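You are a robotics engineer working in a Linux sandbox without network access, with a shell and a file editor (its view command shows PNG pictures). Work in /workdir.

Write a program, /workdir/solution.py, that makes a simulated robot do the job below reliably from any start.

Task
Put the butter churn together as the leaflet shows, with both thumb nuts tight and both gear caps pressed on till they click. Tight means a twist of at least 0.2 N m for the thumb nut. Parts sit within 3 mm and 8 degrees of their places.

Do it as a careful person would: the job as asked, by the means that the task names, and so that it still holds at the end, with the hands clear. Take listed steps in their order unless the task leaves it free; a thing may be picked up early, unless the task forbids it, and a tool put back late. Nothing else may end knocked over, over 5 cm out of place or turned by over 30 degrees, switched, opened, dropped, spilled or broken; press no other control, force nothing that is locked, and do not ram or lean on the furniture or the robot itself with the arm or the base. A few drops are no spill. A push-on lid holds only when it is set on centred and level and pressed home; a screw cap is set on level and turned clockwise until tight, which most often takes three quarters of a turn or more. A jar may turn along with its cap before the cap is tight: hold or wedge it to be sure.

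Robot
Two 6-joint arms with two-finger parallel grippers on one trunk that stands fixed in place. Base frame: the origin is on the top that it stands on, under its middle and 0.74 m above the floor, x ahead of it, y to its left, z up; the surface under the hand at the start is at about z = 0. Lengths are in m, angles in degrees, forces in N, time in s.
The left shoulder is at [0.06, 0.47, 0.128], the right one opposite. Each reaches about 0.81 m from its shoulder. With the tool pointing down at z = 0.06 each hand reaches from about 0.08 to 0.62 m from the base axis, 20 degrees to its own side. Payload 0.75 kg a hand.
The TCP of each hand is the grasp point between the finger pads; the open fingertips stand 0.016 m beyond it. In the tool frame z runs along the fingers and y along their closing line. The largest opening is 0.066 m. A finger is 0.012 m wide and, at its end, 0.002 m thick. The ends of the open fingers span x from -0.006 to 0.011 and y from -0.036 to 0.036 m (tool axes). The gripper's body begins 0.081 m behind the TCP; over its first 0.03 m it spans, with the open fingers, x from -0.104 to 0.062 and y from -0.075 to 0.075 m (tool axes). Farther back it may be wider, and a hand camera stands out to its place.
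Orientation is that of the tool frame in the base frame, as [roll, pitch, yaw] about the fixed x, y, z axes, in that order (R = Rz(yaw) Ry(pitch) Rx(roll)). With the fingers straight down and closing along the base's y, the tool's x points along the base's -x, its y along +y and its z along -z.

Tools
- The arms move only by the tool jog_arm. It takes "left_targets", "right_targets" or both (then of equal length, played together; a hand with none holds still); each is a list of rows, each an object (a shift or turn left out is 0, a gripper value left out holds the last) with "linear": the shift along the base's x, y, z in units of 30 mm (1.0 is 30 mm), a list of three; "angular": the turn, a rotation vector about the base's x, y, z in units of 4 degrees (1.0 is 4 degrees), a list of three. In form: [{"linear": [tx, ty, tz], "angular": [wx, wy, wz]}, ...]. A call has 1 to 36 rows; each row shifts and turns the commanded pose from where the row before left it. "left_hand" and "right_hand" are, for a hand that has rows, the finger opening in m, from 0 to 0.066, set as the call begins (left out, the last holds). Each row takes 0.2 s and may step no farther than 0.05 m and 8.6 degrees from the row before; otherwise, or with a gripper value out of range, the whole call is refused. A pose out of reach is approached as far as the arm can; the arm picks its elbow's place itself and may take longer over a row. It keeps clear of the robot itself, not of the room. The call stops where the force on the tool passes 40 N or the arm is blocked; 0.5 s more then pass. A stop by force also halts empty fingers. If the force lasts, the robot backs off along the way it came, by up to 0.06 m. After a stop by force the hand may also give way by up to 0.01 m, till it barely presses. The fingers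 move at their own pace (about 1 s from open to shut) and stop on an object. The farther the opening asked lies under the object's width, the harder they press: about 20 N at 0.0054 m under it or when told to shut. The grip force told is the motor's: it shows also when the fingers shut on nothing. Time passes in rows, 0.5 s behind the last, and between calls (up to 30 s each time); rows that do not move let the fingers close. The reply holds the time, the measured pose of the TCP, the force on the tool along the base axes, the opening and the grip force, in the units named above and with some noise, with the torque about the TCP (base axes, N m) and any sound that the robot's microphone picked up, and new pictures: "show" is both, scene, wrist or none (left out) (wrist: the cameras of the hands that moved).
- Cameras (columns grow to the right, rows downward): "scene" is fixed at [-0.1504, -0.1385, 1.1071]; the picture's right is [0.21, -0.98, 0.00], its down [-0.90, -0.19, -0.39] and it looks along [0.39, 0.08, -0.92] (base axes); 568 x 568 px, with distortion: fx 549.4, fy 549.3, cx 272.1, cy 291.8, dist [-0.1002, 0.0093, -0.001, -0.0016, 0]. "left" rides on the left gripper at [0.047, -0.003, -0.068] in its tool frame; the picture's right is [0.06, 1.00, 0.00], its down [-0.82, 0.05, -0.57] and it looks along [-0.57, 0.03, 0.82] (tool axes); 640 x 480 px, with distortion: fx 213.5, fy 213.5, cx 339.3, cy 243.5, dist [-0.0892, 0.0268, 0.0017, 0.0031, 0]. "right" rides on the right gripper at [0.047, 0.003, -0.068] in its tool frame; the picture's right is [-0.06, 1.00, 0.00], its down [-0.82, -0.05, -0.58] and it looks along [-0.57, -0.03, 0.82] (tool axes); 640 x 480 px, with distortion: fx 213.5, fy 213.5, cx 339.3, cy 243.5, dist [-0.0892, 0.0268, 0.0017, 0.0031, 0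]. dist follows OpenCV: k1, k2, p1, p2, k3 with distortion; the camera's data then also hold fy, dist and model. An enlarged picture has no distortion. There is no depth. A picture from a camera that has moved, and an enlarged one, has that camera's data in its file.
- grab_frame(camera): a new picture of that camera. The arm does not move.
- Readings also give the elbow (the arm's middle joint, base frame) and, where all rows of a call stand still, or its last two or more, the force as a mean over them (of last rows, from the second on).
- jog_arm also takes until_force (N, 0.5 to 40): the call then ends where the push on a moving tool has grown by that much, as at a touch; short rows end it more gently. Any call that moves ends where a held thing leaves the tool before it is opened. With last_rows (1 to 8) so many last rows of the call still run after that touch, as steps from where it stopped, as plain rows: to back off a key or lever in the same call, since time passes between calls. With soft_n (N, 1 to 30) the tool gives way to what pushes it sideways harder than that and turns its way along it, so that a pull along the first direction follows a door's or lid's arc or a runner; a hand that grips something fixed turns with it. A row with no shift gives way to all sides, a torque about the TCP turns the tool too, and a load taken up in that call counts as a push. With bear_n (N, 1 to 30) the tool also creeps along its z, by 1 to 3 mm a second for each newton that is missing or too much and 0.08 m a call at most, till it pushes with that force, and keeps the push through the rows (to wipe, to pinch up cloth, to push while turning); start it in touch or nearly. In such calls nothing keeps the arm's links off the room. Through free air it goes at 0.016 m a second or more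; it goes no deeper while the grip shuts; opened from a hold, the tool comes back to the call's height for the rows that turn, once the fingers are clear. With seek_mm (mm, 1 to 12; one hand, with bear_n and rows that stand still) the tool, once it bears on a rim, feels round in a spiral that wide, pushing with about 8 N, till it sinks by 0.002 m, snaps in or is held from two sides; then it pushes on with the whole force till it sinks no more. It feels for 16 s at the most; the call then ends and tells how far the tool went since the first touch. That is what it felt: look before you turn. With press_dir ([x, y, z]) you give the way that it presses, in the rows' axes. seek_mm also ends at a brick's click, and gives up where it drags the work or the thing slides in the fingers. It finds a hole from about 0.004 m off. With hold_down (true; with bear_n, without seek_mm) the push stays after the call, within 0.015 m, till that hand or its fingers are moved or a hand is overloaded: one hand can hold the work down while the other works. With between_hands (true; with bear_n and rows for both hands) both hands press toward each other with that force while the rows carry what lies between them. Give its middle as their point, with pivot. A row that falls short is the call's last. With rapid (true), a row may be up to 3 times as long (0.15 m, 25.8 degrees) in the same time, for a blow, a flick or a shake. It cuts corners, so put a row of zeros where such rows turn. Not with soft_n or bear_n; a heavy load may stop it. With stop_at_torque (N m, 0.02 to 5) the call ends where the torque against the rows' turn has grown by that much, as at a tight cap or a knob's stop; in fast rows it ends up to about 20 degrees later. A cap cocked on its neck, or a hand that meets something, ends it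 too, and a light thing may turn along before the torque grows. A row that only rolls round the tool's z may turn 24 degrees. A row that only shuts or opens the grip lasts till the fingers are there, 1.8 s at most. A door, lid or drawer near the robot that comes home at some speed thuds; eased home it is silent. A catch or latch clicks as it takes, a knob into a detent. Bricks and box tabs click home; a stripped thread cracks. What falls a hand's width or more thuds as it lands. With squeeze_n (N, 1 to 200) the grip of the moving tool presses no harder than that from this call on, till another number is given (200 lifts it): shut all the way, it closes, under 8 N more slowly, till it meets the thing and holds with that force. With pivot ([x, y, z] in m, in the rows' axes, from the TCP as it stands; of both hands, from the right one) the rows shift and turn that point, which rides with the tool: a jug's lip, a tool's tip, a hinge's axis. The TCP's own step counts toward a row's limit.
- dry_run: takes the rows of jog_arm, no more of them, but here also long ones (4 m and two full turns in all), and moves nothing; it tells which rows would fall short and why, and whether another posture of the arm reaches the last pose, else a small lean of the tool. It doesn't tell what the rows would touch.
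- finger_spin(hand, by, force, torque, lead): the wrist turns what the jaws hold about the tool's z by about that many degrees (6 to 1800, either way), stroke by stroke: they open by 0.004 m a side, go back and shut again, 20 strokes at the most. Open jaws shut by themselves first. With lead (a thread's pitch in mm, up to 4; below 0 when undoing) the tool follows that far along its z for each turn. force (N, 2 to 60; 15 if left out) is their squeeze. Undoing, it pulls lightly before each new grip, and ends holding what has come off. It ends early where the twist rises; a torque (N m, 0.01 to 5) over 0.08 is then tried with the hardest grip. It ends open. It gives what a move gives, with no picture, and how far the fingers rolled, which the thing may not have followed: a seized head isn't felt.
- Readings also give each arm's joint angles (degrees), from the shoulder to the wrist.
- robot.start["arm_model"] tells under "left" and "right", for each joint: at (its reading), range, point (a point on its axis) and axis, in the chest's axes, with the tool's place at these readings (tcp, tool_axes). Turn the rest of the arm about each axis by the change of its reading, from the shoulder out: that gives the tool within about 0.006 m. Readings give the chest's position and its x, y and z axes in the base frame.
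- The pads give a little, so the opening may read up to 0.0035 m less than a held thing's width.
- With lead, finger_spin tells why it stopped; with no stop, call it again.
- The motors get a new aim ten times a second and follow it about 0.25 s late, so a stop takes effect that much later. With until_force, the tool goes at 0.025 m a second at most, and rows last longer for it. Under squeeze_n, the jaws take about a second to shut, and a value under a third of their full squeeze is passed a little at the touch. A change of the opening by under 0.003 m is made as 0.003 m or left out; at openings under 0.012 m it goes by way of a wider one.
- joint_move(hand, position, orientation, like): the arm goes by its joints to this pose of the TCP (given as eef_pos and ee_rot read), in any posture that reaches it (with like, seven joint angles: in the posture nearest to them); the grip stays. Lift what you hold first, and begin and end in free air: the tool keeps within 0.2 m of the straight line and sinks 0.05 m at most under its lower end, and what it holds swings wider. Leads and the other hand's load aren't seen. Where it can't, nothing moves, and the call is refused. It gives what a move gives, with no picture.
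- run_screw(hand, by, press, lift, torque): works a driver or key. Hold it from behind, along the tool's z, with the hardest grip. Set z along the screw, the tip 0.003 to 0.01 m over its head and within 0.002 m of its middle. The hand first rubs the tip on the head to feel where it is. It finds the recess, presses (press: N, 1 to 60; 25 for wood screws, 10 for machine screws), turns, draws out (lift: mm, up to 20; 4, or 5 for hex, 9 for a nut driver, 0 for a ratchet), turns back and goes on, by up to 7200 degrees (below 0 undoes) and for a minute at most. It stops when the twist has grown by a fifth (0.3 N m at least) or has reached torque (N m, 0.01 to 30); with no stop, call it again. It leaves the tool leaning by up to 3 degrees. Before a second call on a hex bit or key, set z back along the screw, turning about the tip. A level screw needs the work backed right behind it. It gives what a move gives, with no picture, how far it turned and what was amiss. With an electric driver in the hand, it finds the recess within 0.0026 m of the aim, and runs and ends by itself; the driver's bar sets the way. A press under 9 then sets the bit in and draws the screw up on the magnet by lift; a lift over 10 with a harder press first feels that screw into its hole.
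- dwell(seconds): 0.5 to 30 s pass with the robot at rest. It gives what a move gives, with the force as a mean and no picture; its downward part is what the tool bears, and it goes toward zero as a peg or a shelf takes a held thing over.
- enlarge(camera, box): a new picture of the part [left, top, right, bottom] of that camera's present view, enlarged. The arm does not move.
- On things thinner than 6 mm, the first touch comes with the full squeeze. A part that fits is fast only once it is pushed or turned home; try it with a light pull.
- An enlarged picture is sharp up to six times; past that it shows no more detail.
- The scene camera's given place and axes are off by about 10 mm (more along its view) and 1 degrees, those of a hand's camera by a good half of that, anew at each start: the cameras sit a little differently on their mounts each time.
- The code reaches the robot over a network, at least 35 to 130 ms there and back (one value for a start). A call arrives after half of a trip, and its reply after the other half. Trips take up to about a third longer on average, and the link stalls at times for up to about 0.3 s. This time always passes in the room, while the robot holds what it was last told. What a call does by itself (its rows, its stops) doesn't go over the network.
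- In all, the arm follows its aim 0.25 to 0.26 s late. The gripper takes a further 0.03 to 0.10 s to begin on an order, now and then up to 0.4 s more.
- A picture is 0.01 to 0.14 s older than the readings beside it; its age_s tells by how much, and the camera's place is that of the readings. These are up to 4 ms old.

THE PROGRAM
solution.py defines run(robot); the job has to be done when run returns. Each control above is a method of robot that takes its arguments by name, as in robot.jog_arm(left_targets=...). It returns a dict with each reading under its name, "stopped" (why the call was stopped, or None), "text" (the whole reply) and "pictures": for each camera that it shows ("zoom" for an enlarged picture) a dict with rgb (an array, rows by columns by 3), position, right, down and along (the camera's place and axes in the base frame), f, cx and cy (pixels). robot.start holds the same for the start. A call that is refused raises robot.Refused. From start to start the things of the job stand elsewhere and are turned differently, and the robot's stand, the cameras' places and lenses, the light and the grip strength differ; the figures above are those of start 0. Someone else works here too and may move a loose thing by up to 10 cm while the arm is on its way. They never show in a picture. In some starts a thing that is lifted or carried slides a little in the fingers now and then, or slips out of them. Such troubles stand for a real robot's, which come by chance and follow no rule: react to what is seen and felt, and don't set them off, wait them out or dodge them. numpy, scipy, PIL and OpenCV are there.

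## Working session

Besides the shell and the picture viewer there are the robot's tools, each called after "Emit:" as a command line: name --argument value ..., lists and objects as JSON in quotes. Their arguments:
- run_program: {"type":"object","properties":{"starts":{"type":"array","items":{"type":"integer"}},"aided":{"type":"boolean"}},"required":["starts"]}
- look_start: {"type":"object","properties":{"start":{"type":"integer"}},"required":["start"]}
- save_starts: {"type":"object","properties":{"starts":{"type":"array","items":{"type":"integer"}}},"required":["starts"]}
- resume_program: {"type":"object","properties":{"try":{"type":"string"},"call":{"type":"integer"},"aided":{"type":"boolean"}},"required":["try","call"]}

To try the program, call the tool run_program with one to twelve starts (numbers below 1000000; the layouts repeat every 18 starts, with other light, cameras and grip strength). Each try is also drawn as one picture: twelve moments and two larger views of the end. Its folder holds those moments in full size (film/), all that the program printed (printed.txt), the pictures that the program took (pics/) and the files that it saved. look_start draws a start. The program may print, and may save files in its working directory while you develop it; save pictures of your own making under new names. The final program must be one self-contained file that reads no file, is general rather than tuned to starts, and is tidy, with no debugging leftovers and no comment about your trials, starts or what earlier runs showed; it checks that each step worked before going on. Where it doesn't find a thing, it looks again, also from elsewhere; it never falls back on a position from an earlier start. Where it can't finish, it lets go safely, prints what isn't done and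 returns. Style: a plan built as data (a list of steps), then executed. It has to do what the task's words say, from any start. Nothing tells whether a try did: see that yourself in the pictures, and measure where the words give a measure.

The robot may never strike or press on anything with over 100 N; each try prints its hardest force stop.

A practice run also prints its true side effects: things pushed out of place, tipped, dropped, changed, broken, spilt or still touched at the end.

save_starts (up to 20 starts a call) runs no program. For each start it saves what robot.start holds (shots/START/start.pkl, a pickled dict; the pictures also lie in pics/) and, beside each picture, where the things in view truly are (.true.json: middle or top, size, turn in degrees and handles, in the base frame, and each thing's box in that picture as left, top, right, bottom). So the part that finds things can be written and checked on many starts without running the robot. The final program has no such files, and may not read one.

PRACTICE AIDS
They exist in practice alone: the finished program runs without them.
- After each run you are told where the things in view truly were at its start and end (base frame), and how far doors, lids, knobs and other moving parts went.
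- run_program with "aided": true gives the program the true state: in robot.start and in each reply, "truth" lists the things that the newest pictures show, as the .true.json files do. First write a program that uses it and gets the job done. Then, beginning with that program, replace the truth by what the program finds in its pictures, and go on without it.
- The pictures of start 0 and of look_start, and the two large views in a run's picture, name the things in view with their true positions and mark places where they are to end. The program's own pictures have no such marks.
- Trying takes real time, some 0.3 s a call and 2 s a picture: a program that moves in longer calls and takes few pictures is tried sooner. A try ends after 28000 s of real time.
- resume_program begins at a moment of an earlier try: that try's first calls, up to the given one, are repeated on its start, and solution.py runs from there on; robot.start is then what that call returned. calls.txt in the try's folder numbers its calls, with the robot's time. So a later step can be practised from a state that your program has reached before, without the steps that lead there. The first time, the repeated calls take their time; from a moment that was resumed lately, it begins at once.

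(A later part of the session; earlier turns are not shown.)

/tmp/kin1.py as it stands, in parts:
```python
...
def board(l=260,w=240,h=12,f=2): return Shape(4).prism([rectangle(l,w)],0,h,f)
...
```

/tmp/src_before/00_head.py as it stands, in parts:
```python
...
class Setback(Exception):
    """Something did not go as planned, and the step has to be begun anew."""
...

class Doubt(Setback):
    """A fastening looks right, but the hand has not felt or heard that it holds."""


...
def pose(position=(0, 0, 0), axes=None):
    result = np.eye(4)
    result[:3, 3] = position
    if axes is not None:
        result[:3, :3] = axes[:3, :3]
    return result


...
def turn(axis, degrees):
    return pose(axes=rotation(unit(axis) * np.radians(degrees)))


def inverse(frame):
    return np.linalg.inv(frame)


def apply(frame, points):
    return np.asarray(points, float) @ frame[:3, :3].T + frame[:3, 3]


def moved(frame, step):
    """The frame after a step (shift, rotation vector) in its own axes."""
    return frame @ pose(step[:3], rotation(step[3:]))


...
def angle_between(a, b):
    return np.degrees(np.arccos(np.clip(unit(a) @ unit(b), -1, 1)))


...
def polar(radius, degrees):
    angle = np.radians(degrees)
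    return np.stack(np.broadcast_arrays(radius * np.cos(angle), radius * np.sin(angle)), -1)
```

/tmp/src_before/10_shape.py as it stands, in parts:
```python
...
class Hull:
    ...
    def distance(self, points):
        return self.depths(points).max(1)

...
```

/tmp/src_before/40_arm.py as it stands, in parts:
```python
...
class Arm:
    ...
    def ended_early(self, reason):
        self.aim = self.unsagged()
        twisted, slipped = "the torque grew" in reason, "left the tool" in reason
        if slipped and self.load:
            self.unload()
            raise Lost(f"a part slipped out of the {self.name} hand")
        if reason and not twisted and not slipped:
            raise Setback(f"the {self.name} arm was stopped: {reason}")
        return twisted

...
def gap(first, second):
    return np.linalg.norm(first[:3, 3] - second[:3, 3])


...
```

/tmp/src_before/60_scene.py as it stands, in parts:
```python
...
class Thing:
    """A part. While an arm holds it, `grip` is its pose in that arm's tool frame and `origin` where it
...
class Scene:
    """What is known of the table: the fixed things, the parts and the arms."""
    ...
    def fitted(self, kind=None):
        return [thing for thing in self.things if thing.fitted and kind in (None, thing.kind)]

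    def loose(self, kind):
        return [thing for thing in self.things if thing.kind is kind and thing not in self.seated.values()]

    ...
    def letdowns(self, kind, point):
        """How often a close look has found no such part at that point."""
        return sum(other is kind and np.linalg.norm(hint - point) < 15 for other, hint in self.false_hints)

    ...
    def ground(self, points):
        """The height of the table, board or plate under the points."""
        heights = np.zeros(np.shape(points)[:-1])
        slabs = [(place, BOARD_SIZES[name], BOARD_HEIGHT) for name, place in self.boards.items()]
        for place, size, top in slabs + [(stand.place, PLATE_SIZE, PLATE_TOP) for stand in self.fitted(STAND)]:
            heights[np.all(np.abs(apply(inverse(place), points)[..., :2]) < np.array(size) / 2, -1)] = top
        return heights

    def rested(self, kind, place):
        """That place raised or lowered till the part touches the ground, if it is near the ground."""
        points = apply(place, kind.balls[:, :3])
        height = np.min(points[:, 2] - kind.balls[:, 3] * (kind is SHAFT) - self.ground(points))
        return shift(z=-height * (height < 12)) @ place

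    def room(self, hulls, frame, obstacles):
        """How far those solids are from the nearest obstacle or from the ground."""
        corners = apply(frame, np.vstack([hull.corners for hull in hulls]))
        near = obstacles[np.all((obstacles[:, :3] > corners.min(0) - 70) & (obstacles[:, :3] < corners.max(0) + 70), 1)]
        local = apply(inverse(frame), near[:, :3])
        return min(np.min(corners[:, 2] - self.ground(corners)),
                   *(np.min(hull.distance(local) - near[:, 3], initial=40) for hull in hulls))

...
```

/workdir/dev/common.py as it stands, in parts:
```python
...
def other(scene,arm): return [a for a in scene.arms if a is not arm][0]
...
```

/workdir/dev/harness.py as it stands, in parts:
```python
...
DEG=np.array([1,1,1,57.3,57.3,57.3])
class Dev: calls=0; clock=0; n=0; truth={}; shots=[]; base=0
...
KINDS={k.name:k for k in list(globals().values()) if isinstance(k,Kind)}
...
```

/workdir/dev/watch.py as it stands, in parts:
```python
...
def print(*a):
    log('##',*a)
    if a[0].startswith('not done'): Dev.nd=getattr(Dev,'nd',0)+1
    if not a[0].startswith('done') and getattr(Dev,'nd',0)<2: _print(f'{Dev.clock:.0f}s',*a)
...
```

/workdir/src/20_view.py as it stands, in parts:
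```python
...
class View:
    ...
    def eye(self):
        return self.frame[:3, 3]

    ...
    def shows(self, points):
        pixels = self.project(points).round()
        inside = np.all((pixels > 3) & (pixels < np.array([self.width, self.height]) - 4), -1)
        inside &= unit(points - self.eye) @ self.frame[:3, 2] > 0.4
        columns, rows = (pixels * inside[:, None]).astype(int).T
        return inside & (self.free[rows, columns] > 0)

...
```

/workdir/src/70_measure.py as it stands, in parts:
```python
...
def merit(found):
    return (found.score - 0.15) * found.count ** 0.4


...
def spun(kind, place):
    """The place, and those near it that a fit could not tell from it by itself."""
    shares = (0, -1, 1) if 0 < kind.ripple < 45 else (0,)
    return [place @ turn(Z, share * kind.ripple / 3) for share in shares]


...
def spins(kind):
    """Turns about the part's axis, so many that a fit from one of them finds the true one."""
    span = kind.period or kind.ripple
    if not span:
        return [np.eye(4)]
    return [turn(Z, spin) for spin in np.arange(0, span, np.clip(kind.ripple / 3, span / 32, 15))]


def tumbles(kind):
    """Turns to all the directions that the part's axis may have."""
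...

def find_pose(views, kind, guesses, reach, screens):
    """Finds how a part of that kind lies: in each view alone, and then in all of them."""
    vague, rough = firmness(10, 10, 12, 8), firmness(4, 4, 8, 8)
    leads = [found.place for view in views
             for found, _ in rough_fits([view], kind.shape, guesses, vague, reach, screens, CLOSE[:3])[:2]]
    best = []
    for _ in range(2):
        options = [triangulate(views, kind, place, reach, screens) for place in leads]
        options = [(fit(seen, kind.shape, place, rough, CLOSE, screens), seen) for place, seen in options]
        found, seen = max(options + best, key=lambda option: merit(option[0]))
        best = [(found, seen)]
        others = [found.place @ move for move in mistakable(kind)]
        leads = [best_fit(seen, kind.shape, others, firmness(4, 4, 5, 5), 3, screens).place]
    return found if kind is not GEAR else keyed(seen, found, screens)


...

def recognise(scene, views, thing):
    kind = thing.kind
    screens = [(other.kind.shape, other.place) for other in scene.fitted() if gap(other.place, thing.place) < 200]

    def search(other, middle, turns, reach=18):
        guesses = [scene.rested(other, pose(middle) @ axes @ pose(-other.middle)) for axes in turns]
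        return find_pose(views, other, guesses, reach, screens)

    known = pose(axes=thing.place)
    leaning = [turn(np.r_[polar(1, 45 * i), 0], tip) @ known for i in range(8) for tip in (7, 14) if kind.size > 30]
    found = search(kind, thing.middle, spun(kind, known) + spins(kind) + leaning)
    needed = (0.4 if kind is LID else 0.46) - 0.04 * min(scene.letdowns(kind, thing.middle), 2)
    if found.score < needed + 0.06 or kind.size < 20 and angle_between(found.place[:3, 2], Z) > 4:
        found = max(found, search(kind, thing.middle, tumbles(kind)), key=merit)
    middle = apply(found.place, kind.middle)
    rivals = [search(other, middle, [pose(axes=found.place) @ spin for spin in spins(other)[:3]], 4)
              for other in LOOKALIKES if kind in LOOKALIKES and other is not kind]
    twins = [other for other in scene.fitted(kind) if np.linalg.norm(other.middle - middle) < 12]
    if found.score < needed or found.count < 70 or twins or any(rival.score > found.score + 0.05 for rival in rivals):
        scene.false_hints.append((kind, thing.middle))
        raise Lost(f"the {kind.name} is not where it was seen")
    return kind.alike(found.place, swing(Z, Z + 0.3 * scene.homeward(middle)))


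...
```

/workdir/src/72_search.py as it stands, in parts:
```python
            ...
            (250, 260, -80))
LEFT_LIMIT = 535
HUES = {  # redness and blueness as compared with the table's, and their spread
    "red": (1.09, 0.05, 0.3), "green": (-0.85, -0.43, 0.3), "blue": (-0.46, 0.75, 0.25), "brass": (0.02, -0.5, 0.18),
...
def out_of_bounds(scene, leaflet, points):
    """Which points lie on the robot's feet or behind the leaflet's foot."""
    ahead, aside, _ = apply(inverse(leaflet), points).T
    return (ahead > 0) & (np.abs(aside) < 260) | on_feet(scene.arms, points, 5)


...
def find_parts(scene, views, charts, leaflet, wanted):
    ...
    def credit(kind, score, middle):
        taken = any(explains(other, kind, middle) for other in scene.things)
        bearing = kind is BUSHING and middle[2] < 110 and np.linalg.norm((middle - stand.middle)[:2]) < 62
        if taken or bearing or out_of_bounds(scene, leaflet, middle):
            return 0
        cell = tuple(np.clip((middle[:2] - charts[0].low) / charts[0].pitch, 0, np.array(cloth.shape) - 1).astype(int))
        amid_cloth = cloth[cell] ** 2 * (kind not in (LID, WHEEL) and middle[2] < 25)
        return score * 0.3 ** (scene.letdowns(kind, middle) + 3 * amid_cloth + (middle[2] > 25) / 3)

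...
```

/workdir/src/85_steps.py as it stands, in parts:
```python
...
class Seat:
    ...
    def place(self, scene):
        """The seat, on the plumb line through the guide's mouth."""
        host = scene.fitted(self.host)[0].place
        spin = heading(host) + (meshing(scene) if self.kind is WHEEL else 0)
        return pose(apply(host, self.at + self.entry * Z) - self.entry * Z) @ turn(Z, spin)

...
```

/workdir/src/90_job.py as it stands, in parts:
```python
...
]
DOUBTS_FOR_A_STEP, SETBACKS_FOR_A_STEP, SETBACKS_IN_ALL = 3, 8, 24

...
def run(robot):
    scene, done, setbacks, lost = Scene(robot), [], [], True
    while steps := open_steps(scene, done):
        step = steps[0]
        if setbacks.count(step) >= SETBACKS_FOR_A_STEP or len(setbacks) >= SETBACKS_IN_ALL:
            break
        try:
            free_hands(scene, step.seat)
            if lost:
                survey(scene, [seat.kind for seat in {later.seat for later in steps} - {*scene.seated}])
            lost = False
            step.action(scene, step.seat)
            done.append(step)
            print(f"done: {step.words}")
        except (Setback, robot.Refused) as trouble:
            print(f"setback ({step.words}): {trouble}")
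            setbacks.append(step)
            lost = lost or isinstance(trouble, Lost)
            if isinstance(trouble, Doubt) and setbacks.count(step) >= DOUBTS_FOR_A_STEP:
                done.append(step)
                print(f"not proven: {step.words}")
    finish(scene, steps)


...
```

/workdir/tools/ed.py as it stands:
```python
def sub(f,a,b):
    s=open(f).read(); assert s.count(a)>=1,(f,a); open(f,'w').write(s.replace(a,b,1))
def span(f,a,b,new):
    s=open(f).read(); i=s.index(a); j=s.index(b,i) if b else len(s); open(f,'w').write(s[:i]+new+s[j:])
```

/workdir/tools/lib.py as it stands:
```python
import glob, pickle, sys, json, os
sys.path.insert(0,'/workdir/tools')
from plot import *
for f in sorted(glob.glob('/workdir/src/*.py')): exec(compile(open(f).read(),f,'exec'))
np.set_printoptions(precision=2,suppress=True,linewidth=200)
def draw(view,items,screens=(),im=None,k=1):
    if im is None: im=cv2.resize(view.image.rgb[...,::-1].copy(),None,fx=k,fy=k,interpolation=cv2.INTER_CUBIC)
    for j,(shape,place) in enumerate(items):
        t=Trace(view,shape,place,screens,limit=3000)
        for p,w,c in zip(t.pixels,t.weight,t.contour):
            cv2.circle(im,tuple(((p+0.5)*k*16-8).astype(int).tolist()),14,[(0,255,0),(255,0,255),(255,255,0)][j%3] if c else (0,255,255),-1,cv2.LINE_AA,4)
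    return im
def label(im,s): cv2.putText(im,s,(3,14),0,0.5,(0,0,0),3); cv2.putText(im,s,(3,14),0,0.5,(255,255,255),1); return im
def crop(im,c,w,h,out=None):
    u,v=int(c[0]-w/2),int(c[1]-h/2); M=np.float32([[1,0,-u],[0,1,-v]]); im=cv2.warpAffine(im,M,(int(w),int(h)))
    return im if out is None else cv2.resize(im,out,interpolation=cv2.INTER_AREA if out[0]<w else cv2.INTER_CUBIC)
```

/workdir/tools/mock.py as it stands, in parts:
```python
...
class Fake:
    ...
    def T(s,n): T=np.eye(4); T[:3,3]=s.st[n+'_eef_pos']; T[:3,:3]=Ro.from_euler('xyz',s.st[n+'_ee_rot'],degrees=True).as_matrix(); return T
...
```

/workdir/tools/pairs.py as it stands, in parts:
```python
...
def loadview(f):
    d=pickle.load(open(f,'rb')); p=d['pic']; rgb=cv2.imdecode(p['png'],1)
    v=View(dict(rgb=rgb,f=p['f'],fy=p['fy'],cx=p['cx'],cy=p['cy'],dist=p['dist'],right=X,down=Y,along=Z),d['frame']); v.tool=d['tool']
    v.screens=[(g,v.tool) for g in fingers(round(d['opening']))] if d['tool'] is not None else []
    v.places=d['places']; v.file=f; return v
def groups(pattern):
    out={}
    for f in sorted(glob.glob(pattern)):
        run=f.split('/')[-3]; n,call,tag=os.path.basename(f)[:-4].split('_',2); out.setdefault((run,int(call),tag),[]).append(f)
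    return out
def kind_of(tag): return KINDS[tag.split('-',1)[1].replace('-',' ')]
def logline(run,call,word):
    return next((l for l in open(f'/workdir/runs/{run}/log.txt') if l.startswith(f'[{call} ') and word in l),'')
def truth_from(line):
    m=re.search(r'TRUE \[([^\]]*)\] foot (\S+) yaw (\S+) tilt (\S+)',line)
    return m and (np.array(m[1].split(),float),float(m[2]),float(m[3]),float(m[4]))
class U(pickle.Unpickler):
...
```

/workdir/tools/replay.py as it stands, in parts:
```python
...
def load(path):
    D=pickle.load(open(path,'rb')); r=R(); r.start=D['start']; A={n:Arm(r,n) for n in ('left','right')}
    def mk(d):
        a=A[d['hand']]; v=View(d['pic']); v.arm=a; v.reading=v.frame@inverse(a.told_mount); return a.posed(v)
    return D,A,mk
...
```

View /tmp/m.jpg

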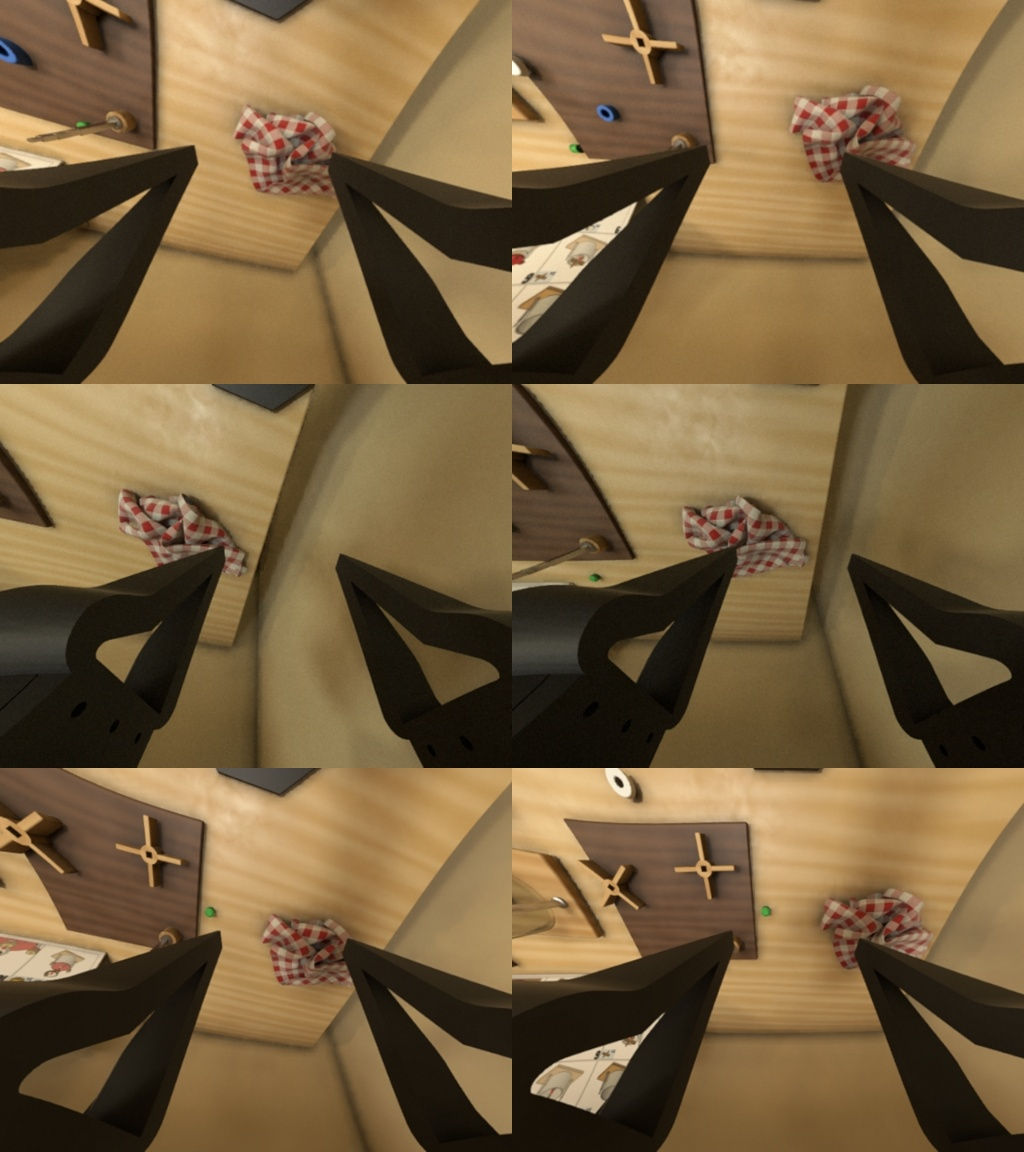

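```bash
cd /workdir; cat > tools/loosestat.py <<'E'
exec(open('/workdir/tools/pairs.py').read())
rows=[]
for pat in sys.argv[1].split(','):
    for (run,call,tag),fs in groups(f'/workdir/runs/{pat}/dbg/*_loose-*.pkl').items():
        line=logline(run,call,' loose '); kind=kind_of(tag); T=truth_from(line)
        m=re.search(r's=(\S+) n=(\S+) d= \[([^\]]*)\] mid \[([^\]]*)\] yaw (\S+) tilt (\S+)',line)
        if not m: continue
        views=[loadview(f) for f in fs]; place=views[0].places[0]; mid=apply(place,kind.middle)
        pts=apply(place,kind.hull.corners)
        share=[v.shows(pts).mean() for v in views]
        near=min(np.linalg.norm(v.eye-mid) for v in views)
        err=np.linalg.norm(mid-T[0]) if T else 999
        rows.append((run,call,kind.name,float(m[1]),float(m[2]),np.linalg.norm(np.array(m[3].split(),float)[:3]),min(share),np.mean(share),near,err,float(m[6]),pts[:,2].min()))
pickle.dump(rows,open('/tmp/loose.pkl','wb'))
E
python3 tools/loosestat.py '026*,029*,030*,032*,033*,034*'; python3 - <<'E'
import pickle,numpy as np
rows=pickle.load(open('/tmp/loose.pkl','rb'))
np.set_printoptions(precision=2,suppress=True,linewidth=200)
for k in sorted({r[2] for r in rows}):
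    t=np.array([r[3:] for r in rows if r[2]==k and r[9]<12])
    print(k,len(t),'score low',np.sort(t[:,0])[:5],'count low',np.sort(t[:,1])[:3],'minshare',np.sort(t[:,3])[:4],'meanshare',np.sort(t[:,4])[:3],'near',np.sort(t[:,5])[:2].round())
print('false:')
for r in rows:
    if r[9]>=12: print(r[0][2:],r[1],r[2],'s %.2f n %.0f d %.0f share %.2f %.2f near %.0f err %.0f tilt %.0f low %.0f'%r[3:])
E
```

```text
bushing 58 score low [0.43 0.49 0.51 0.53 0.55] count low [147. 204. 205.] minshare [0.96 1.   1.   1.  ] meanshare [0.98 1.   1.  ] near [102. 105.]
crank wheel 47 score low [0.69 0.7  0.71 0.71 0.73] count low [374. 399. 407.] minshare [0.84 1.   1.   1.  ] meanshare [0.91 1.   1.  ] near [121. 127.]
gear cap 104 score low [0.46 0.55 0.56 0.56 0.57] count low [128. 142. 162.] minshare [0.8  0.96 0.99 1.  ] meanshare [0.9  0.98 0.99] near [ 97. 101.]
lid 60 score low [0.48 0.49 0.5  0.51 0.51] count low [662. 692. 714.] minshare [0.8  0.97 0.97 1.  ] meanshare [0.9  0.99 0.99] near [122. 123.]
paddle 116 score low [0.39 0.44 0.47 0.49 0.51] count low [235. 238. 252.] minshare [0.47 0.51 0.56 0.57] meanshare [0.73 0.75 0.78] near [110. 112.]
shaft 50 score low [0.57 0.58 0.6  0.6  0.61] count low [423. 500. 512.] minshare [0.84 1.   1.   1.  ] meanshare [0.92 1.   1.  ] near [130. 170.]
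small gear 45 score low [0.65 0.68 0.73 0.75 0.75] count low [165. 235. 242.] minshare [0.47 0.89 0.92 0.92] meanshare [0.6  0.95 0.96] near [101. 102.]
spacer 52 score low [0.56 0.62 0.62 0.62 0.63] count low [170. 183. 192.] minshare [0.61 0.76 1.   1.  ] meanshare [0.81 0.88 1.  ] near [ 99. 101.]
thumb nut 93 score low [0.53 0.54 0.58 0.6  0.61] count low [123. 156. 163.] minshare [0.81 0.89 1.   1.  ] meanshare [0.91 0.95 1.  ] near [92. 97.]
false:
6_start1 947 bushing s 0.34 n 150 d 37 share 1.00 1.00 near 132 err 278 tilt 86 low 136
6_start4 424 lid s 0.50 n 772 d 2 share 1.00 1.00 near 132 err 12 tilt 0 low 14
6_start4 485 thumb nut s 0.80 n 197 d 1 share 1.00 1.00 near 126 err 13 tilt 0 low 12
6_start4 688 thumb nut s 0.69 n 193 d 8 share 1.00 1.00 near 126 err 13 tilt 55 low 0
6_start4 965 small gear s 0.79 n 273 d 1 share 1.00 1.00 near 121 err 14 tilt 0 low 1
6_start4 1027 crank wheel s 0.72 n 498 d 2 share 1.00 1.00 near 138 err 12 tilt 0 low 13
9_start13 1066 crank wheel s 0.10 n 455 d 20 share 1.00 1.00 near 142 err 65 tilt 10 low 4
9_start5 1190 gear cap s 0.04 n 39 d 48 share 0.37 0.52 near 102 err 108 tilt 60 low 41
9_start9 156 paddle s 0.38 n 313 d 46 share 1.00 1.00 near 161 err 136 tilt 43 low -32
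0_start22 118 paddle s 0.53 n 259 d 3 share 0.55 0.77 near 117 err 13 tilt 0 low 1
0_start22 322 paddle s 0.62 n 288 d 3 share 1.00 1.00 near 116 err 12 tilt 0 low 1
0_start22 418 lid s 0.63 n 766 d 3 share 1.00 1.00 near 139 err 13 tilt 1 low 14
0_start22 481 thumb nut s 0.81 n 196 d 1 share 1.00 1.00 near 124 err 13 tilt 0 low 13
0_start22 698 thumb nut s 0.70 n 191 d 8 share 1.00 1.00 near 119 err 13 tilt 55 low 0
0_start22 999 small gear s 0.81 n 275 d 1 share 1.00 1.00 near 120 err 14 tilt 0 low 1
0_start22 1055 crank wheel s 0.79 n 492 d 4 share 1.00 1.00 near 132 err 13 tilt 1 low 12
0_start22 1121 gear cap s 0.59 n 257 d 1 share 1.00 1.00 near 149 err 13 tilt 0 low 1
0_start22 1127 gear cap s 0.60 n 239 d 0 share 1.00 1.00 near 107 err 13 tilt 1 low -0
0_start22 1266 gear cap s 0.65 n 253 d 2 share 1.00 1.00 near 113 err 13 tilt 0 low 2
0_start23 339 paddle s 0.50 n 284 d 23 share 0.88 0.94 near 165 err 227 tilt 59 low -34
0_start23 359 paddle s 0.21 n 224 d 50 share 0.67 0.72 near 117 err 616 tilt 87 low 7
0_start23 409 paddle s 0.36 n 294 d 28 share 1.00 1.00 near 131 err 373 tilt 53 low -4
0_start23 519 paddle s 0.18 n 294 d 39 share 0.71 0.85 near 145 err 588 tilt 78 low -30
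0_start23 571 paddle s 0.37 n 185 d 71 share 0.56 0.65 near 67 err 196 tilt 48 low 31
0_start25 189 spacer s 0.22 n 169 d 57 share 1.00 1.00 near 174 err 110 tilt 42 low -34
0_start26 995 crank wheel s 0.10 n 452 d 14 share 1.00 1.00 near 125 err 89 tilt 3 low 12
2_start36 1104 crank wheel s 0.12 n 376 d 61 share 1.00 1.00 near 158 err 83 tilt 7 low -11
2_start40 508 lid s 0.57 n 759 d 3 share 1.00 1.00 near 141 err 13 tilt 0 low 15
2_start40 575 thumb nut s 0.73 n 201 d 1 share 1.00 1.00 near 127 err 13 tilt 0 low 13
2_start40 784 thumb nut s 0.69 n 184 d 7 share 1.00 1.00 near 125 err 14 tilt 55 low -0
2_start40 1101 small gear s 0.75 n 276 d 2 share 1.00 1.00 near 135 err 15 tilt 0 low 1
2_start40 1159 crank wheel s 0.76 n 503 d 4 share 1.00 1.00 near 144 err 13 tilt 0 low 13
2_start41 318 paddle s 0.29 n 91 d 43 share 1.00 1.00 near 148 err 55 tilt 44 low 21
2_start43 694 thumb nut s 0.10 n 105 d 51 share 0.13 0.45 near 83 err 87 tilt 59 low 39
2_start45 867 bushing s 0.20 n 100 d 62 share 0.47 0.54 near 105 err 58 tilt 123 low 38
4_start49 821 thumb nut s 0.35 n 85 d 34 share 0.64 0.67 near 97 err 71 tilt 83 low 11
4_start51 163 paddle s 0.65 n 140 d 43 share 0.56 0.78 near 98 err 42 tilt 31 low 17
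4_start51 219 paddle s 0.66 n 136 d 44 share 0.56 0.78 near 96 err 43 tilt 31 low 17
4_start51 367 paddle s 0.29 n 53 d 60 share 0.56 0.63 near 98 err 67 tilt 40 low 37
4_start51 581 paddle s 0.27 n 160 d 55 share 0.55 0.65 near 108 err 643 tilt 82 low 2
4_start51 617 paddle s 0.51 n 171 d 58 share 0.77 0.89 near 122 err 573 tilt 56 low 2
4_start52 430 thumb nut s 0.31 n 159 d 22 share 1.00 1.00 near 125 err 82 tilt 97 low 15
```

```bash
cd /workdir; python3 - <<'E'
import pickle,numpy as np
rows=pickle.load(open('/tmp/loose.pkl','rb'))
t=[r for r in rows if r[9]<16]
print(len(t))
for r in sorted(t,key=lambda r:-r[5])[:22]: print(r[0][2:],r[1],r[2],'s %.2f n %.0f d %.0f share %.2f %.2f near %.0f err %.0f tilt %.0f low %.0f'%r[3:])
print('high/low')
for r in sorted(t,key=lambda r:-r[11])[:12]+sorted(t,key=lambda r:r[11])[:4]: print(r[0][2:],r[1],r[2],'s %.2f n %.0f d %.0f share %.2f %.2f near %.0f err %.0f tilt %.0f low %.0f'%r[3:])
print('low score')
for r in sorted(t,key=lambda r:r[3])[:10]: print(r[0][2:],r[1],r[2],'s %.2f n %.0f d %.0f share %.2f %.2f near %.0f err %.0f tilt %.0f low %.0f'%r[3:])
E
cat tools/par.sh; cat tools/plans.py | head -30; ls tools
```

```text
645
0_start20 1308 small gear s 0.73 n 165 d 60 share 0.47 0.60 near 128 err 7 tilt 0 low 1
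6_start15 295 paddle s 0.47 n 344 d 44 share 1.00 1.00 near 186 err 5 tilt 1 low -0
0_start23 287 paddle s 0.39 n 314 d 20 share 1.00 1.00 near 179 err 8 tilt 1 low 75
6_start15 879 bushing s 0.49 n 210 d 18 share 1.00 1.00 near 125 err 5 tilt 89 low 1
9_start6 831 thumb nut s 0.58 n 176 d 16 share 1.00 1.00 near 134 err 4 tilt 90 low -0
6_start1 912 bushing s 0.43 n 213 d 16 share 1.00 1.00 near 138 err 3 tilt 89 low 1
2_start40 293 spacer s 0.62 n 183 d 14 share 1.00 1.00 near 142 err 12 tilt 90 low -0
6_start15 931 bushing s 0.59 n 219 d 13 share 1.00 1.00 near 113 err 4 tilt 57 low 1
6_start15 1251 gear cap s 0.60 n 226 d 13 share 1.00 1.00 near 114 err 6 tilt 87 low 1
0_start23 208 paddle s 0.60 n 290 d 12 share 1.00 1.00 near 157 err 11 tilt 1 low 9
6_start7 475 thumb nut s 0.53 n 156 d 12 share 1.00 1.00 near 108 err 5 tilt 66 low -1
2_start43 444 thumb nut s 0.65 n 123 d 12 share 1.00 1.00 near 142 err 7 tilt 65 low 1
0_start25 571 thumb nut s 0.60 n 163 d 12 share 1.00 1.00 near 147 err 6 tilt 65 low 0
0_start21 1139 gear cap s 0.68 n 208 d 12 share 1.00 1.00 near 137 err 3 tilt 87 low 1
0_start23 119 paddle s 0.67 n 308 d 12 share 1.00 1.00 near 152 err 9 tilt 0 low 13
6_start3 1016 gear cap s 0.59 n 220 d 11 share 1.00 1.00 near 120 err 4 tilt 87 low 1
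6_start15 1454 gear cap s 0.56 n 173 d 10 share 1.00 1.00 near 141 err 4 tilt 90 low 148
6_start2 1083 gear cap s 0.61 n 235 d 10 share 1.00 1.00 near 118 err 6 tilt 88 low -0
0_start20 1532 gear cap s 0.64 n 230 d 9 share 1.00 1.00 near 126 err 8 tilt 87 low -0
0_start19 565 lid s 0.66 n 723 d 9 share 1.00 1.00 near 148 err 10 tilt 1 low 121
4_start59 310 paddle s 0.79 n 309 d 9 share 1.00 1.00 near 137 err 2 tilt 0 low 12
6_start4 688 thumb nut s 0.69 n 193 d 8 share 1.00 1.00 near 126 err 13 tilt 55 low 0
high/low
6_start15 1454 gear cap s 0.56 n 173 d 10 share 1.00 1.00 near 141 err 4 tilt 90 low 148
0_start20 1641 gear cap s 0.67 n 181 d 5 share 1.00 1.00 near 121 err 3 tilt 88 low 148
0_start20 1635 gear cap s 0.70 n 128 d 1 share 1.00 1.00 near 144 err 4 tilt 90 low 147
0_start20 1582 gear cap s 0.57 n 162 d 4 share 1.00 1.00 near 108 err 3 tilt 90 low 147
0_start20 1612 gear cap s 0.66 n 142 d 2 share 1.00 1.00 near 103 err 4 tilt 88 low 146
9_start6 527 lid s 0.69 n 747 d 3 share 1.00 1.00 near 130 err 6 tilt 1 low 122
0_start19 565 lid s 0.66 n 723 d 9 share 1.00 1.00 near 148 err 10 tilt 1 low 121
6_start16 1164 bushing s 0.78 n 147 d 2 share 1.00 1.00 near 136 err 4 tilt 0 low 119
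2_start42 401 lid s 0.69 n 662 d 3 share 0.80 0.90 near 140 err 6 tilt 28 low 118
2_start42 559 lid s 0.66 n 746 d 6 share 1.00 1.00 near 159 err 6 tilt 32 low 115
0_start23 287 paddle s 0.39 n 314 d 20 share 1.00 1.00 near 179 err 8 tilt 1 low 75
9_start11 39 shaft s 0.67 n 538 d 5 share 1.00 1.00 near 172 err 6 tilt 1 low 18
2_start43 301 paddle s 0.67 n 281 d 6 share 0.88 0.94 near 125 err 4 tilt 1 low -2
6_start7 343 paddle s 0.59 n 329 d 2 share 1.00 1.00 near 114 err 4 tilt 1 low -2
0_start25 420 paddle s 0.58 n 308 d 4 share 0.51 0.75 near 136 err 4 tilt 0 low -2
2_start44 1174 gear cap s 0.60 n 252 d 4 share 1.00 1.00 near 148 err 4 tilt 1 low -2
low score
0_start23 287 paddle s 0.39 n 314 d 20 share 1.00 1.00 near 179 err 8 tilt 1 low 75
6_start1 912 bushing s 0.43 n 213 d 16 share 1.00 1.00 near 138 err 3 tilt 89 low 1
4_start51 275 paddle s 0.44 n 310 d 1 share 1.00 1.00 near 115 err 4 tilt 1 low -1
0_start26 1118 gear cap s 0.46 n 246 d 3 share 1.00 1.00 near 142 err 4 tilt 1 low 1
6_start15 295 paddle s 0.47 n 344 d 44 share 1.00 1.00 near 186 err 5 tilt 1 low -0
6_start3 361 lid s 0.48 n 785 d 0 share 1.00 1.00 near 145 err 7 tilt 2 low 12
6_start14 318 lid s 0.49 n 775 d 2 share 1.00 1.00 near 130 err 4 tilt 0 low 15
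6_start15 879 bushing s 0.49 n 210 d 18 share 1.00 1.00 near 125 err 5 tilt 89 low 1
2_start40 423 paddle s 0.49 n 315 d 2 share 0.99 0.99 near 122 err 10 tilt 1 low 2
6_start15 413 lid s 0.50 n 754 d 2 share 1.00 1.00 near 138 err 3 tilt 0 low 14
#!/bin/bash
# par.sh script pattern [filters]: two halves at once
s=$1; p=$2; shift 2
(python3 $s "$p" 0 2 "$@" > /tmp/o0 2>&1 & python3 $s "$p" 1 2 "$@" > /tmp/o1 2>&1; wait); sort -V /tmp/o0 /tmp/o1 | sed 's/np.float64//g; s/  */ /g; s/\[ /[/g'
# offline: what the planner does in each layout (truth places, nominal arms)
exec(open('/workdir/tools/lib.py').read())
import time
exec(open('/workdir/dev/harness.py').read()); exec(open('/workdir/dev/watch.py').read()); print=_print
class R:
    def dry_run(s,**k): return {'text':''}
def layout(s):
    r=R(); r.start=pickle.load(open(f'/workdir/shots/{s}/start.pkl','rb')); T=json.load(open(f'/workdir/shots/{s}/pics/000_scene.true.json')); T=T if isinstance(T,list) else T['things']
    scene=Scene(r); scene.boards={t['name']:true_place(t) for t in T if t['name'] in BOARDS}
    for t in T:
        if t['name']=='churn stand': scene.things.insert(0,Thing(STAND,true_place(t),fitted=True))
        elif t['name'] in NAMES: scene.things.append(Thing(NAMES[t['name']],true_place(t)))
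        if t['name']=='churn leaflet': scene.clutter=placed(true_place(t)@turn(Z,90)@shift(-96),LEAFLET_BALLS)
    for t in scene.things:
        if t.kind not in (STAND,SHAFT): t.place[2,3]=scene.ground(t.place[None,:3,3])[0]
    return scene
def play(scene,seat,th):
    for _ in range(4):
        way=Planner(scene,th).plan(seat)
        if way.arm is None: break
        th.place=way.end
        if angle_between(th.place[:3,2],Z)<45: th.place=pose(np.r_[th.middle[:2],apply(th.place,th.kind.hull.corners)[:,2].min()])@turn(Z,heading(th.place))
        if way.direct: break
    p=seat.place(scene); th.place=pose(p[:3,3],way.end if way.arm else p); th.fitted=True; scene.seated[seat]=th
if __name__=='__main__':
  for s in map(int,sys.argv[1:]):
    scene=layout(s); print('layout',s,scene.things[0].place[:2,3])
    for seat in dict.fromkeys(SEATS):
        if scene.loose(seat.kind): play(scene,seat,scene.loose(seat.kind)[0])
b1.py
bcol.py
build.py
bundle.py
caltest.py
churn.py
det.py
drift.py
dropped.py
ed.py
fake.py
fing.py
heights.py
lg.sh
lib.py
liddim.py
loose.py
loosestat.py
mock.py
models0.py
mont.py
pairs.py
par.sh
plans.py
plot.py
raw.py
replay.py
standdim.py
standvote.py
studytest.py
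surv.py
tilted.py
```

```bash
cd /workdir; grep -n "def balls" -A14 src/10_shape.py; grep -n "class Hull" -A24 src/10_shape.py; cp -r src /tmp/src_before; python3 - <<'E'
exec(open('/workdir/tools/ed.py').read())
sub('src/60_scene.py','''    def room(self, hulls, frame, obstacles):
''','''    def bears(self, kind, place, *without):
        """Whether a part could rest in that place: balanced on the ground, or against something."""
        points, middle = apply(place, kind.hull.corners), apply(place, kind.middle)
        lowest, obstacles = points[points[:, 2].argmin()], self.obstacles(*without)
        feet = cv2.convexHull(np.float32(points[points[:, 2] < lowest[2] + 3, :2]))
        balanced = cv2.pointPolygonTest(feet, middle[:2], True) > -6 and abs(lowest[2] - self.ground(lowest)) < 7
        return balanced or np.min(kind.hull.distance(apply(inverse(place), obstacles[:, :3])) - obstacles[:, 3]) < 5

    def room(self, hulls, frame, obstacles):
''')
f='src/70_measure.py'
sub(f,"def find_pose(views, kind, guesses, reach, screens):","def find_pose(views, kind, guesses, reach, screens, rating):")
sub(f,"found, seen = max(options + best, key=lambda option: merit(option[0]))","found, seen = max(options + best, key=lambda option: rating(option[0]))")
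span(f,"def recognise(scene, views, thing):","    middle = apply(found.place, kind.middle)\n",'''def recognise(scene, views, thing):
    """The part's place in close views. A place where nothing would hold it up is believed less."""
    kind = thing.kind
    screens = [(other.kind.shape, other.place) for other in scene.fitted() if gap(other.place, thing.place) < 200]

    def rating(found):
        return merit(found) * (1 if scene.bears(kind, found.place, thing) else 0.5)

    def margin(found):
        plain = kind.size > 30 and angle_between(found.place[:3, 2], Z) < 12
        needed = 0.6 if not scene.bears(kind, found.place, thing) else 0.38 if plain else 0.46
        return found.score - needed + 0.04 * min(scene.letdowns(kind, thing.middle), 2)

    def search(other, middle, turns, reach=18):
        guesses = [scene.rested(other, pose(middle) @ axes @ pose(-other.middle)) for axes in turns]
        return find_pose(views, other, guesses, reach, screens, rating)

    known = pose(axes=thing.place)
    leaning = [turn(np.r_[polar(1, 45 * i), 0], tip) @ known for i in range(8) for tip in (7, 14) if kind.size > 30]
    found = search(kind, thing.middle, spun(kind, known) + spins(kind) + leaning)
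    if margin(found) < 0.06 or kind.size < 20 and angle_between(found.place[:3, 2], Z) > 4:
        found = max(found, search(kind, thing.middle, tumbles(kind)), key=rating)
''')
E
sed -n '/^def recognise/,/^def measure_load/p' src/70_measure.py; cat tools/ed.py
```

```text
97:    def balls(self):
98-        """Points with radii that stand for the thing when it is an obstacle."""
99-        slim = self.edges[np.abs(self.edges[:, 12]) < 14]
100-        _, chosen = np.unique(np.round(slim[:, :3] / 3), axis=0, return_index=True)
101-        return np.c_[slim[chosen, :3], np.abs(slim[chosen, 12])]
102-
103-    def hides(self, points, eye):
104-        """Which of the points lie behind or in a solid, seen from the eye (own frame)."""
105-        hidden = np.zeros(len(points), bool)
106-        rays = eye - points
107-        climb = np.where(np.abs(rays[:, 2]) < 1e-6, 1e-6, rays[:, 2])
108-
109-        def within(z0, z1):
110-            ends = np.clip(np.sort((np.array([[z0], [z1]]) - points[:, 2]) / climb, 0), 0, 1)
111-            which = np.flatnonzero((ends[1] > ends[0]) & ~hidden)
166:class Hull:
167-    """The convex solid round some points."""
168-
169-    def __init__(self, corners):
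170-        self.corners = np.array(list(corners), float)
171-        self.planes = np.unique(ConvexHull(self.corners).equations.round(6), axis=0)
172-
173-    def depths(self, points):
174-        return points @ self.planes[:, :3].T + self.planes[:, 3]
175-
176-    def distance(self, points):
177-        return self.depths(points).max(1)
178-
179-    def hides(self, points, eye):
180-        here, there = self.depths(points) - 0.4, self.depths(eye) - 0.4
181-        crossing = here / (here - there + 1e-12)
182-        enters = np.where(here > 0, np.where(there > 0, 2, crossing), 0).max(1)
183-        leaves = np.where(there > 0, np.where(here > 0, -1, crossing), 1).min(1)
184-        return enters < leaves
def recognise(scene, views, thing):
    """The part's place in close views. A place where nothing would hold it up is believed less."""
    kind = thing.kind
    screens = [(other.kind.shape, other.place) for other in scene.fitted() if gap(other.place, thing.place) < 200]

    def rating(found):
        return merit(found) * (1 if scene.bears(kind, found.place, thing) else 0.5)

    def margin(found):
        plain = kind.size > 30 and angle_between(found.place[:3, 2], Z) < 12
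        needed = 0.6 if not scene.bears(kind, found.place, thing) else 0.38 if plain else 0.46
        return found.score - needed + 0.04 * min(scene.letdowns(kind, thing.middle), 2)

    def search(other, middle, turns, reach=18):
        guesses = [scene.rested(other, pose(middle) @ axes @ pose(-other.middle)) for axes in turns]
        return find_pose(views, other, guesses, reach, screens, rating)

    known = pose(axes=thing.place)
    leaning = [turn(np.r_[polar(1, 45 * i), 0], tip) @ known for i in range(8) for tip in (7, 14) if kind.size > 30]
    found = search(kind, thing.middle, spun(kind, known) + spins(kind) + leaning)
    if margin(found) < 0.06 or kind.size < 20 and angle_between(found.place[:3, 2], Z) > 4:
        found = max(found, search(kind, thing.middle, tumbles(kind)), key=rating)
    middle = apply(found.place, kind.middle)
    rivals = [search(other, middle, [pose(axes=found.place) @ spin for spin in spins(other)[:3]], 4)
              for other in LOOKALIKES if kind in LOOKALIKES and other is not kind]
    twins = [other for other in scene.fitted(kind) if np.linalg.norm(other.middle - middle) < 12]
    if found.score < needed or found.count < 70 or twins or any(rival.score > found.score + 0.05 for rival in rivals):
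        scene.false_hints.append((kind, thing.middle))
        raise Lost(f"the {kind.name} is not where it was seen")
    return kind.alike(found.place, swing(Z, Z + 0.3 * scene.homeward(middle)))


def measure_load(arm):
def sub(f,a,b):
    s=open(f).read(); assert s.count(a)>=1,(f,a); open(f,'w').write(s.replace(a,b,1))
def span(f,a,b,new):
    s=open(f).read(); i=s.index(a); j=s.index(b,i) if b else len(s); open(f,'w').write(s[:i]+new+s[j:])
```

```bash
cd /workdir; python3 - <<'E'
exec(open('/workdir/tools/ed.py').read())
sub('src/70_measure.py',"if found.score < needed or found.count < 70","if margin(found) < 0 or found.count < 70")
sub('src/00_head.py','''class Doubt(Setback):''','''class Bump(Lost):
    """An arm has run into something that was not known to be there."""


class Doubt(Setback):''')
sub('src/40_arm.py','raise Setback(f"the {self.name} arm was stopped: {reason}")','raise Bump(f"the {self.name} arm was stopped: {reason}")')
f='src/90_job.py'
sub(f,"DOUBTS_FOR_A_STEP, SETBACKS_FOR_A_STEP, SETBACKS_IN_ALL = 3, 8, 24","DOUBTS_FOR_A_STEP, SETBACKS_FOR_A_STEP, SETBACKS_IN_ALL, BUMPS_IN_ALL = 3, 12, 30, 3")
sub(f,"scene, done, setbacks, lost = Scene(robot), [], [], True","scene, done, setbacks, bumps, lost = Scene(robot), [], [], 0, True")
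sub(f,"len(setbacks) >= SETBACKS_IN_ALL:","len(setbacks) >= SETBACKS_IN_ALL or bumps >= BUMPS_IN_ALL:")
sub(f,"            lost = lost or isinstance(trouble, Lost)\n","            bumps += isinstance(trouble, Bump)\n            lost = lost or isinstance(trouble, Lost)\n")
f='src/72_search.py'
sub(f,"LEFT_LIMIT = 535\n","LEFT_LIMIT, WORK_WIDTH = 535, 330\n")
sub(f,'''        if taken or bearing or out_of_bounds(scene, leaflet, middle):
''','''        aside = min(abs(middle[1] - board[1, 3]) for board in scene.boards.values()) > WORK_WIDTH
        if taken or bearing or aside or out_of_bounds(scene, leaflet, middle):
''')
E
grep -n '.\{121,\}' src/*.py; cat tools/lib.py | head -20; grep -n "find_pose" dev/*.py tools/mock.py
cat > tools/rectest.py <<'E'
exec(open('/workdir/tools/pairs.py').read())
log=lambda *a,**k:None; snap=lambda *a,**k:None
rows=pickle.load(open('/tmp/loose.pkl','rb'))
mode=sys.argv[1]
cases=[r for r in rows if (r[9]>=16 if mode=='false' else r[9]<16 and (r[3]<0.53 or r[10]>4 or r[11]>25 or r[5]>12))]
for r in cases[int(sys.argv[2])::int(sys.argv[3])]:
    run,call=r[:2]; kind=KINDS[r[2]]; d=f'/workdir/runs/{run}'
    L=open(d+'/log.txt').read().splitlines(); src=None; n=0
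    for l in L:
        if not l.startswith('['): continue
        if int(l[1:].split()[0])>=call: break
        m=re.search(r'CHECKPOINT (\d+)',l)
        if m: src=f'state_{m[1]}.pkl'
    try: scene=U(open(f'{d}/{src}','rb')).load()[0]
    except Exception as e: print(run,call,'no state',src); continue
    views=[loadview(f) for f in sorted(glob.glob(f'{d}/dbg/*_{call}_loose-*.pkl'))]
    line=logline(run,call,' loose '); T=truth_from(line)
    step=np.array(re.search(r'd= \[([^\]]*)\]',line)[1].split(),float)/DEG
    hint=views[0].places[0]@inverse(moved(np.eye(4),step))
    scene.things=[t for t in scene.things if t.kind is not kind or t.fitted and np.linalg.norm(t.place[:3,3]-hint[:3,3])>15]; scene.false_hints=[]
    thing=Thing(kind,hint); scene.things.append(thing); Dev.fits=[]; t=time.process_time()
    try: place=recognise(scene,views,thing); res='ACCEPT err %.0f tilt %.0f borne %d'%(np.linalg.norm(apply(place,kind.middle)-T[0]),angle_between(place[:3,2],Z),scene.bears(kind,place,thing))
    except Lost: res='refuse'
    print(run[1:],call,kind.name,'was s %.2f err %.0f tilt %.0f borne %d ->'%(r[3],r[9],r[10],scene.bears(kind,views[0].places[0],thing)),res,[round(f[0].score,2) for f in Dev.fits],'%.0fs'%(time.process_time()-t),flush=True)
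E
timeout 560 tools/par.sh tools/rectest.py false
```

```text
import glob, pickle, sys, json, os
sys.path.insert(0,'/workdir/tools')
from plot import *
for f in sorted(glob.glob('/workdir/src/*.py')): exec(compile(open(f).read(),f,'exec'))
np.set_printoptions(precision=2,suppress=True,linewidth=200)
def draw(view,items,screens=(),im=None,k=1):
    if im is None: im=cv2.resize(view.image.rgb[...,::-1].copy(),None,fx=k,fy=k,interpolation=cv2.INTER_CUBIC)
    for j,(shape,place) in enumerate(items):
        t=Trace(view,shape,place,screens,limit=3000)
        for p,w,c in zip(t.pixels,t.weight,t.contour):
            cv2.circle(im,tuple(((p+0.5)*k*16-8).astype(int).tolist()),14,[(0,255,0),(255,0,255),(255,255,0)][j%3] if c else (0,255,255),-1,cv2.LINE_AA,4)
    return im
def label(im,s): cv2.putText(im,s,(3,14),0,0.5,(0,0,0),3); cv2.putText(im,s,(3,14),0,0.5,(255,255,255),1); return im
def crop(im,c,w,h,out=None):
    u,v=int(c[0]-w/2),int(c[1]-h/2); M=np.float32([[1,0,-u],[0,1,-v]]); im=cv2.warpAffine(im,M,(int(w),int(h)))
    return im if out is None else cv2.resize(im,out,interpolation=cv2.INTER_AREA if out[0]<w else cv2.INTER_CUBIC)
dev/watch.py:11:    if who!='find_pose': Dev.fits.append((r,views,shape,screens,guesses[0]))
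dev/watch.py:17:_wrap('find_pose',lambda r,t,views,kind,guesses,reach,screens: Dev.fits.append((r,views,kind.shape,screens,guesses[0])))
tools/mock.py:29:def find_pose(views,kind,guesses,*a): return Fit(guesses[0],.7,100,None)
Traceback (most recent call last):
Traceback (most recent call last):
TypeError: <lambda>() takes 7 positional arguments but 8 were given
TypeError: <lambda>() takes 7 positional arguments but 8 were given
 File "/workdir/src/70_measure.py", line 160, in search
 File "/workdir/src/70_measure.py", line 160, in search
 File "/workdir/src/70_measure.py", line 164, in recognise
 File "/workdir/src/70_measure.py", line 164, in recognise
 File "/workdir/tools/rectest.py", line 22, in <module>
 File "/workdir/tools/rectest.py", line 22, in <module>
 File "<string>", line 5, in g
 File "<string>", line 5, in g
 found = search(kind, thing.middle, spun(kind, known) + spins(kind) + leaning)
 found = search(kind, thing.middle, spun(kind, known) + spins(kind) + leaning)
 return find_pose(views, other, guesses, reach, screens, rating)
 return find_pose(views, other, guesses, reach, screens, rating)
 try: place=recognise(scene,views,thing); res='ACCEPT err %.0f tilt %.0f borne %d'%(np.linalg.norm(apply(place,kind.middle)-T[0]),angle_between(place[:3,2],Z),scene.bears(kind,place,thing))
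 try: place=recognise(scene,views,thing); res='ACCEPT err %.0f tilt %.0f borne %d'%(np.linalg.norm(apply(place,kind.middle)-T[0]),angle_between(place[:3,2],Z),scene.bears(kind,place,thing))
 ~~~~~~~~~^^^^^^^^^^^^^^^^^^^
 ~~~~~~~~~^^^^^^^^^^^^^^^^^^^
```

```bash
cd /workdir; sed -i 's/lambda r,t,views,kind,guesses,reach,screens: Dev.fits/lambda r,t,views,kind,guesses,reach,screens,rating: Dev.fits/' dev/watch.py; timeout 570 tools/par.sh tools/rectest.py false
```

```text
26_start1 947 bushing was s 0.34 err 278 tilt 86 borne 0 -> refuse [(0.2), (0.29), (0.26), (0.19)] 15s
29_start5 1190 gear cap was s 0.04 err 108 tilt 60 borne 0 -> refuse [(0.05), (0.04)] 4s
29_start9 156 paddle was s 0.38 err 136 tilt 43 borne 1 -> refuse [(0.16), (0.44)] 16s
29_start13 1066 crank wheel was s 0.10 err 65 tilt 10 borne 0 -> refuse [(0.08), (0.1)] 9s
30_start23 339 paddle was s 0.50 err 227 tilt 59 borne 1 -> ACCEPT err 227 tilt 59 borne 1 [(0.3), (0.5)] 11s
30_start23 359 paddle was s 0.21 err 616 tilt 87 borne 1 -> refuse [(0.13), (0.2)] 11s
30_start23 409 paddle was s 0.36 err 373 tilt 53 borne 1 -> refuse [(0.23), (0.4)] 11s
30_start23 519 paddle was s 0.18 err 588 tilt 78 borne 1 -> refuse [(0.11), (0.16)] 11s
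30_start23 571 paddle was s 0.37 err 196 tilt 48 borne 0 -> refuse [(0.23), (0.35)] 11s
30_start25 189 spacer was s 0.22 err 110 tilt 42 borne 0 -> refuse [(0.27), (0.2)] 3s
30_start26 995 crank wheel was s 0.10 err 89 tilt 3 borne 1 -> refuse [(0.09), (0.1)] 10s
32_start36 1104 crank wheel was s 0.12 err 83 tilt 7 borne 1 -> refuse [(0.09), (0.1)] 8s
32_start41 318 paddle was s 0.29 err 55 tilt 44 borne 0 -> refuse [(0.08), (0.26)] 10s
32_start43 694 thumb nut was s 0.10 err 87 tilt 59 borne 0 -> refuse [(0.07), (0.09), (0.17), (0.09)] 7s
32_start45 867 bushing was s 0.20 err 58 tilt 123 borne 0 -> refuse [(0.08), (0.12), (0.25), (0.24)] 6s
34_start49 821 thumb nut was s 0.35 err 71 tilt 83 borne 0 -> refuse [(0.11), (0.33), (0.32), (0.15)] 6s
34_start51 163 paddle was s 0.65 err 42 tilt 31 borne 0 -> ACCEPT err 3 tilt 1 borne 1 [(0.45)] 3s
34_start51 219 paddle was s 0.66 err 43 tilt 31 borne 0 -> ACCEPT err 4 tilt 1 borne 1 [(0.41), (0.68)] 10s
34_start51 367 paddle was s 0.29 err 67 tilt 40 borne 0 -> refuse [(0.24), (0.31)] 10s
34_start51 581 paddle was s 0.27 err 643 tilt 82 borne 0 -> refuse [(0.11), (0.23)] 10s
34_start51 617 paddle was s 0.51 err 573 tilt 56 borne 0 -> refuse [(0.12), (0.5)] 11s
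34_start52 430 thumb nut was s 0.31 err 82 tilt 97 borne 1 -> refuse [(0.07), (0.33), (0.52), (0.15)] 12s
```

```bash
cd /workdir; python3 - <<'E'
exec(open('/workdir/tools/ed.py').read())
sub('src/60_scene.py','''        return balanced or np.min(kind.hull.distance(apply(inverse(place), obstacles[:, :3])) - obstacles[:, 3]) < 5
''','''        propped = np.min(kind.hull.distance(apply(inverse(place), obstacles[:, :3])) - obstacles[:, 3]) < 5
        return lowest[2] > -7 and (balanced or propped)
''')
E
python3 - <<'E'
exec(open('/workdir/tools/pairs.py').read())
rows=pickle.load(open('/tmp/loose.pkl','rb')); bad=0
for r in rows:
    if r[9]>=16: continue
    run,call=r[:2]; kind=KINDS[r[2]]; d=f'/workdir/runs/{run}'; src=None
    for l in open(d+'/log.txt'):
        if not l.startswith('['): continue
        if int(l[1:].split()[0])>=call: break
        m=re.search(r'CHECKPOINT (\d+)',l)
        if m: src=f'state_{m[1]}.pkl'
    try: scene=U(open(f'{d}/{src or "state_0.pkl"}','rb')).load()[0]
    except Exception: continue
    place=pickle.load(open(sorted(glob.glob(f'{d}/dbg/*_{call}_loose-*.pkl'))[0],'rb'))['places'][0]
    scene.things=[t for t in scene.things if t.fitted and (t.kind is not kind or gap(t.place,place)>15)]
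    if not scene.bears(kind,place): print('unborne true:',run,call,r[2:4],np.round(r[9:],0))
print('checked')
E
```

```text
unborne true: 034_start60 99 ('shaft', 0.58) [ 1. 74. 11.]
checked
```

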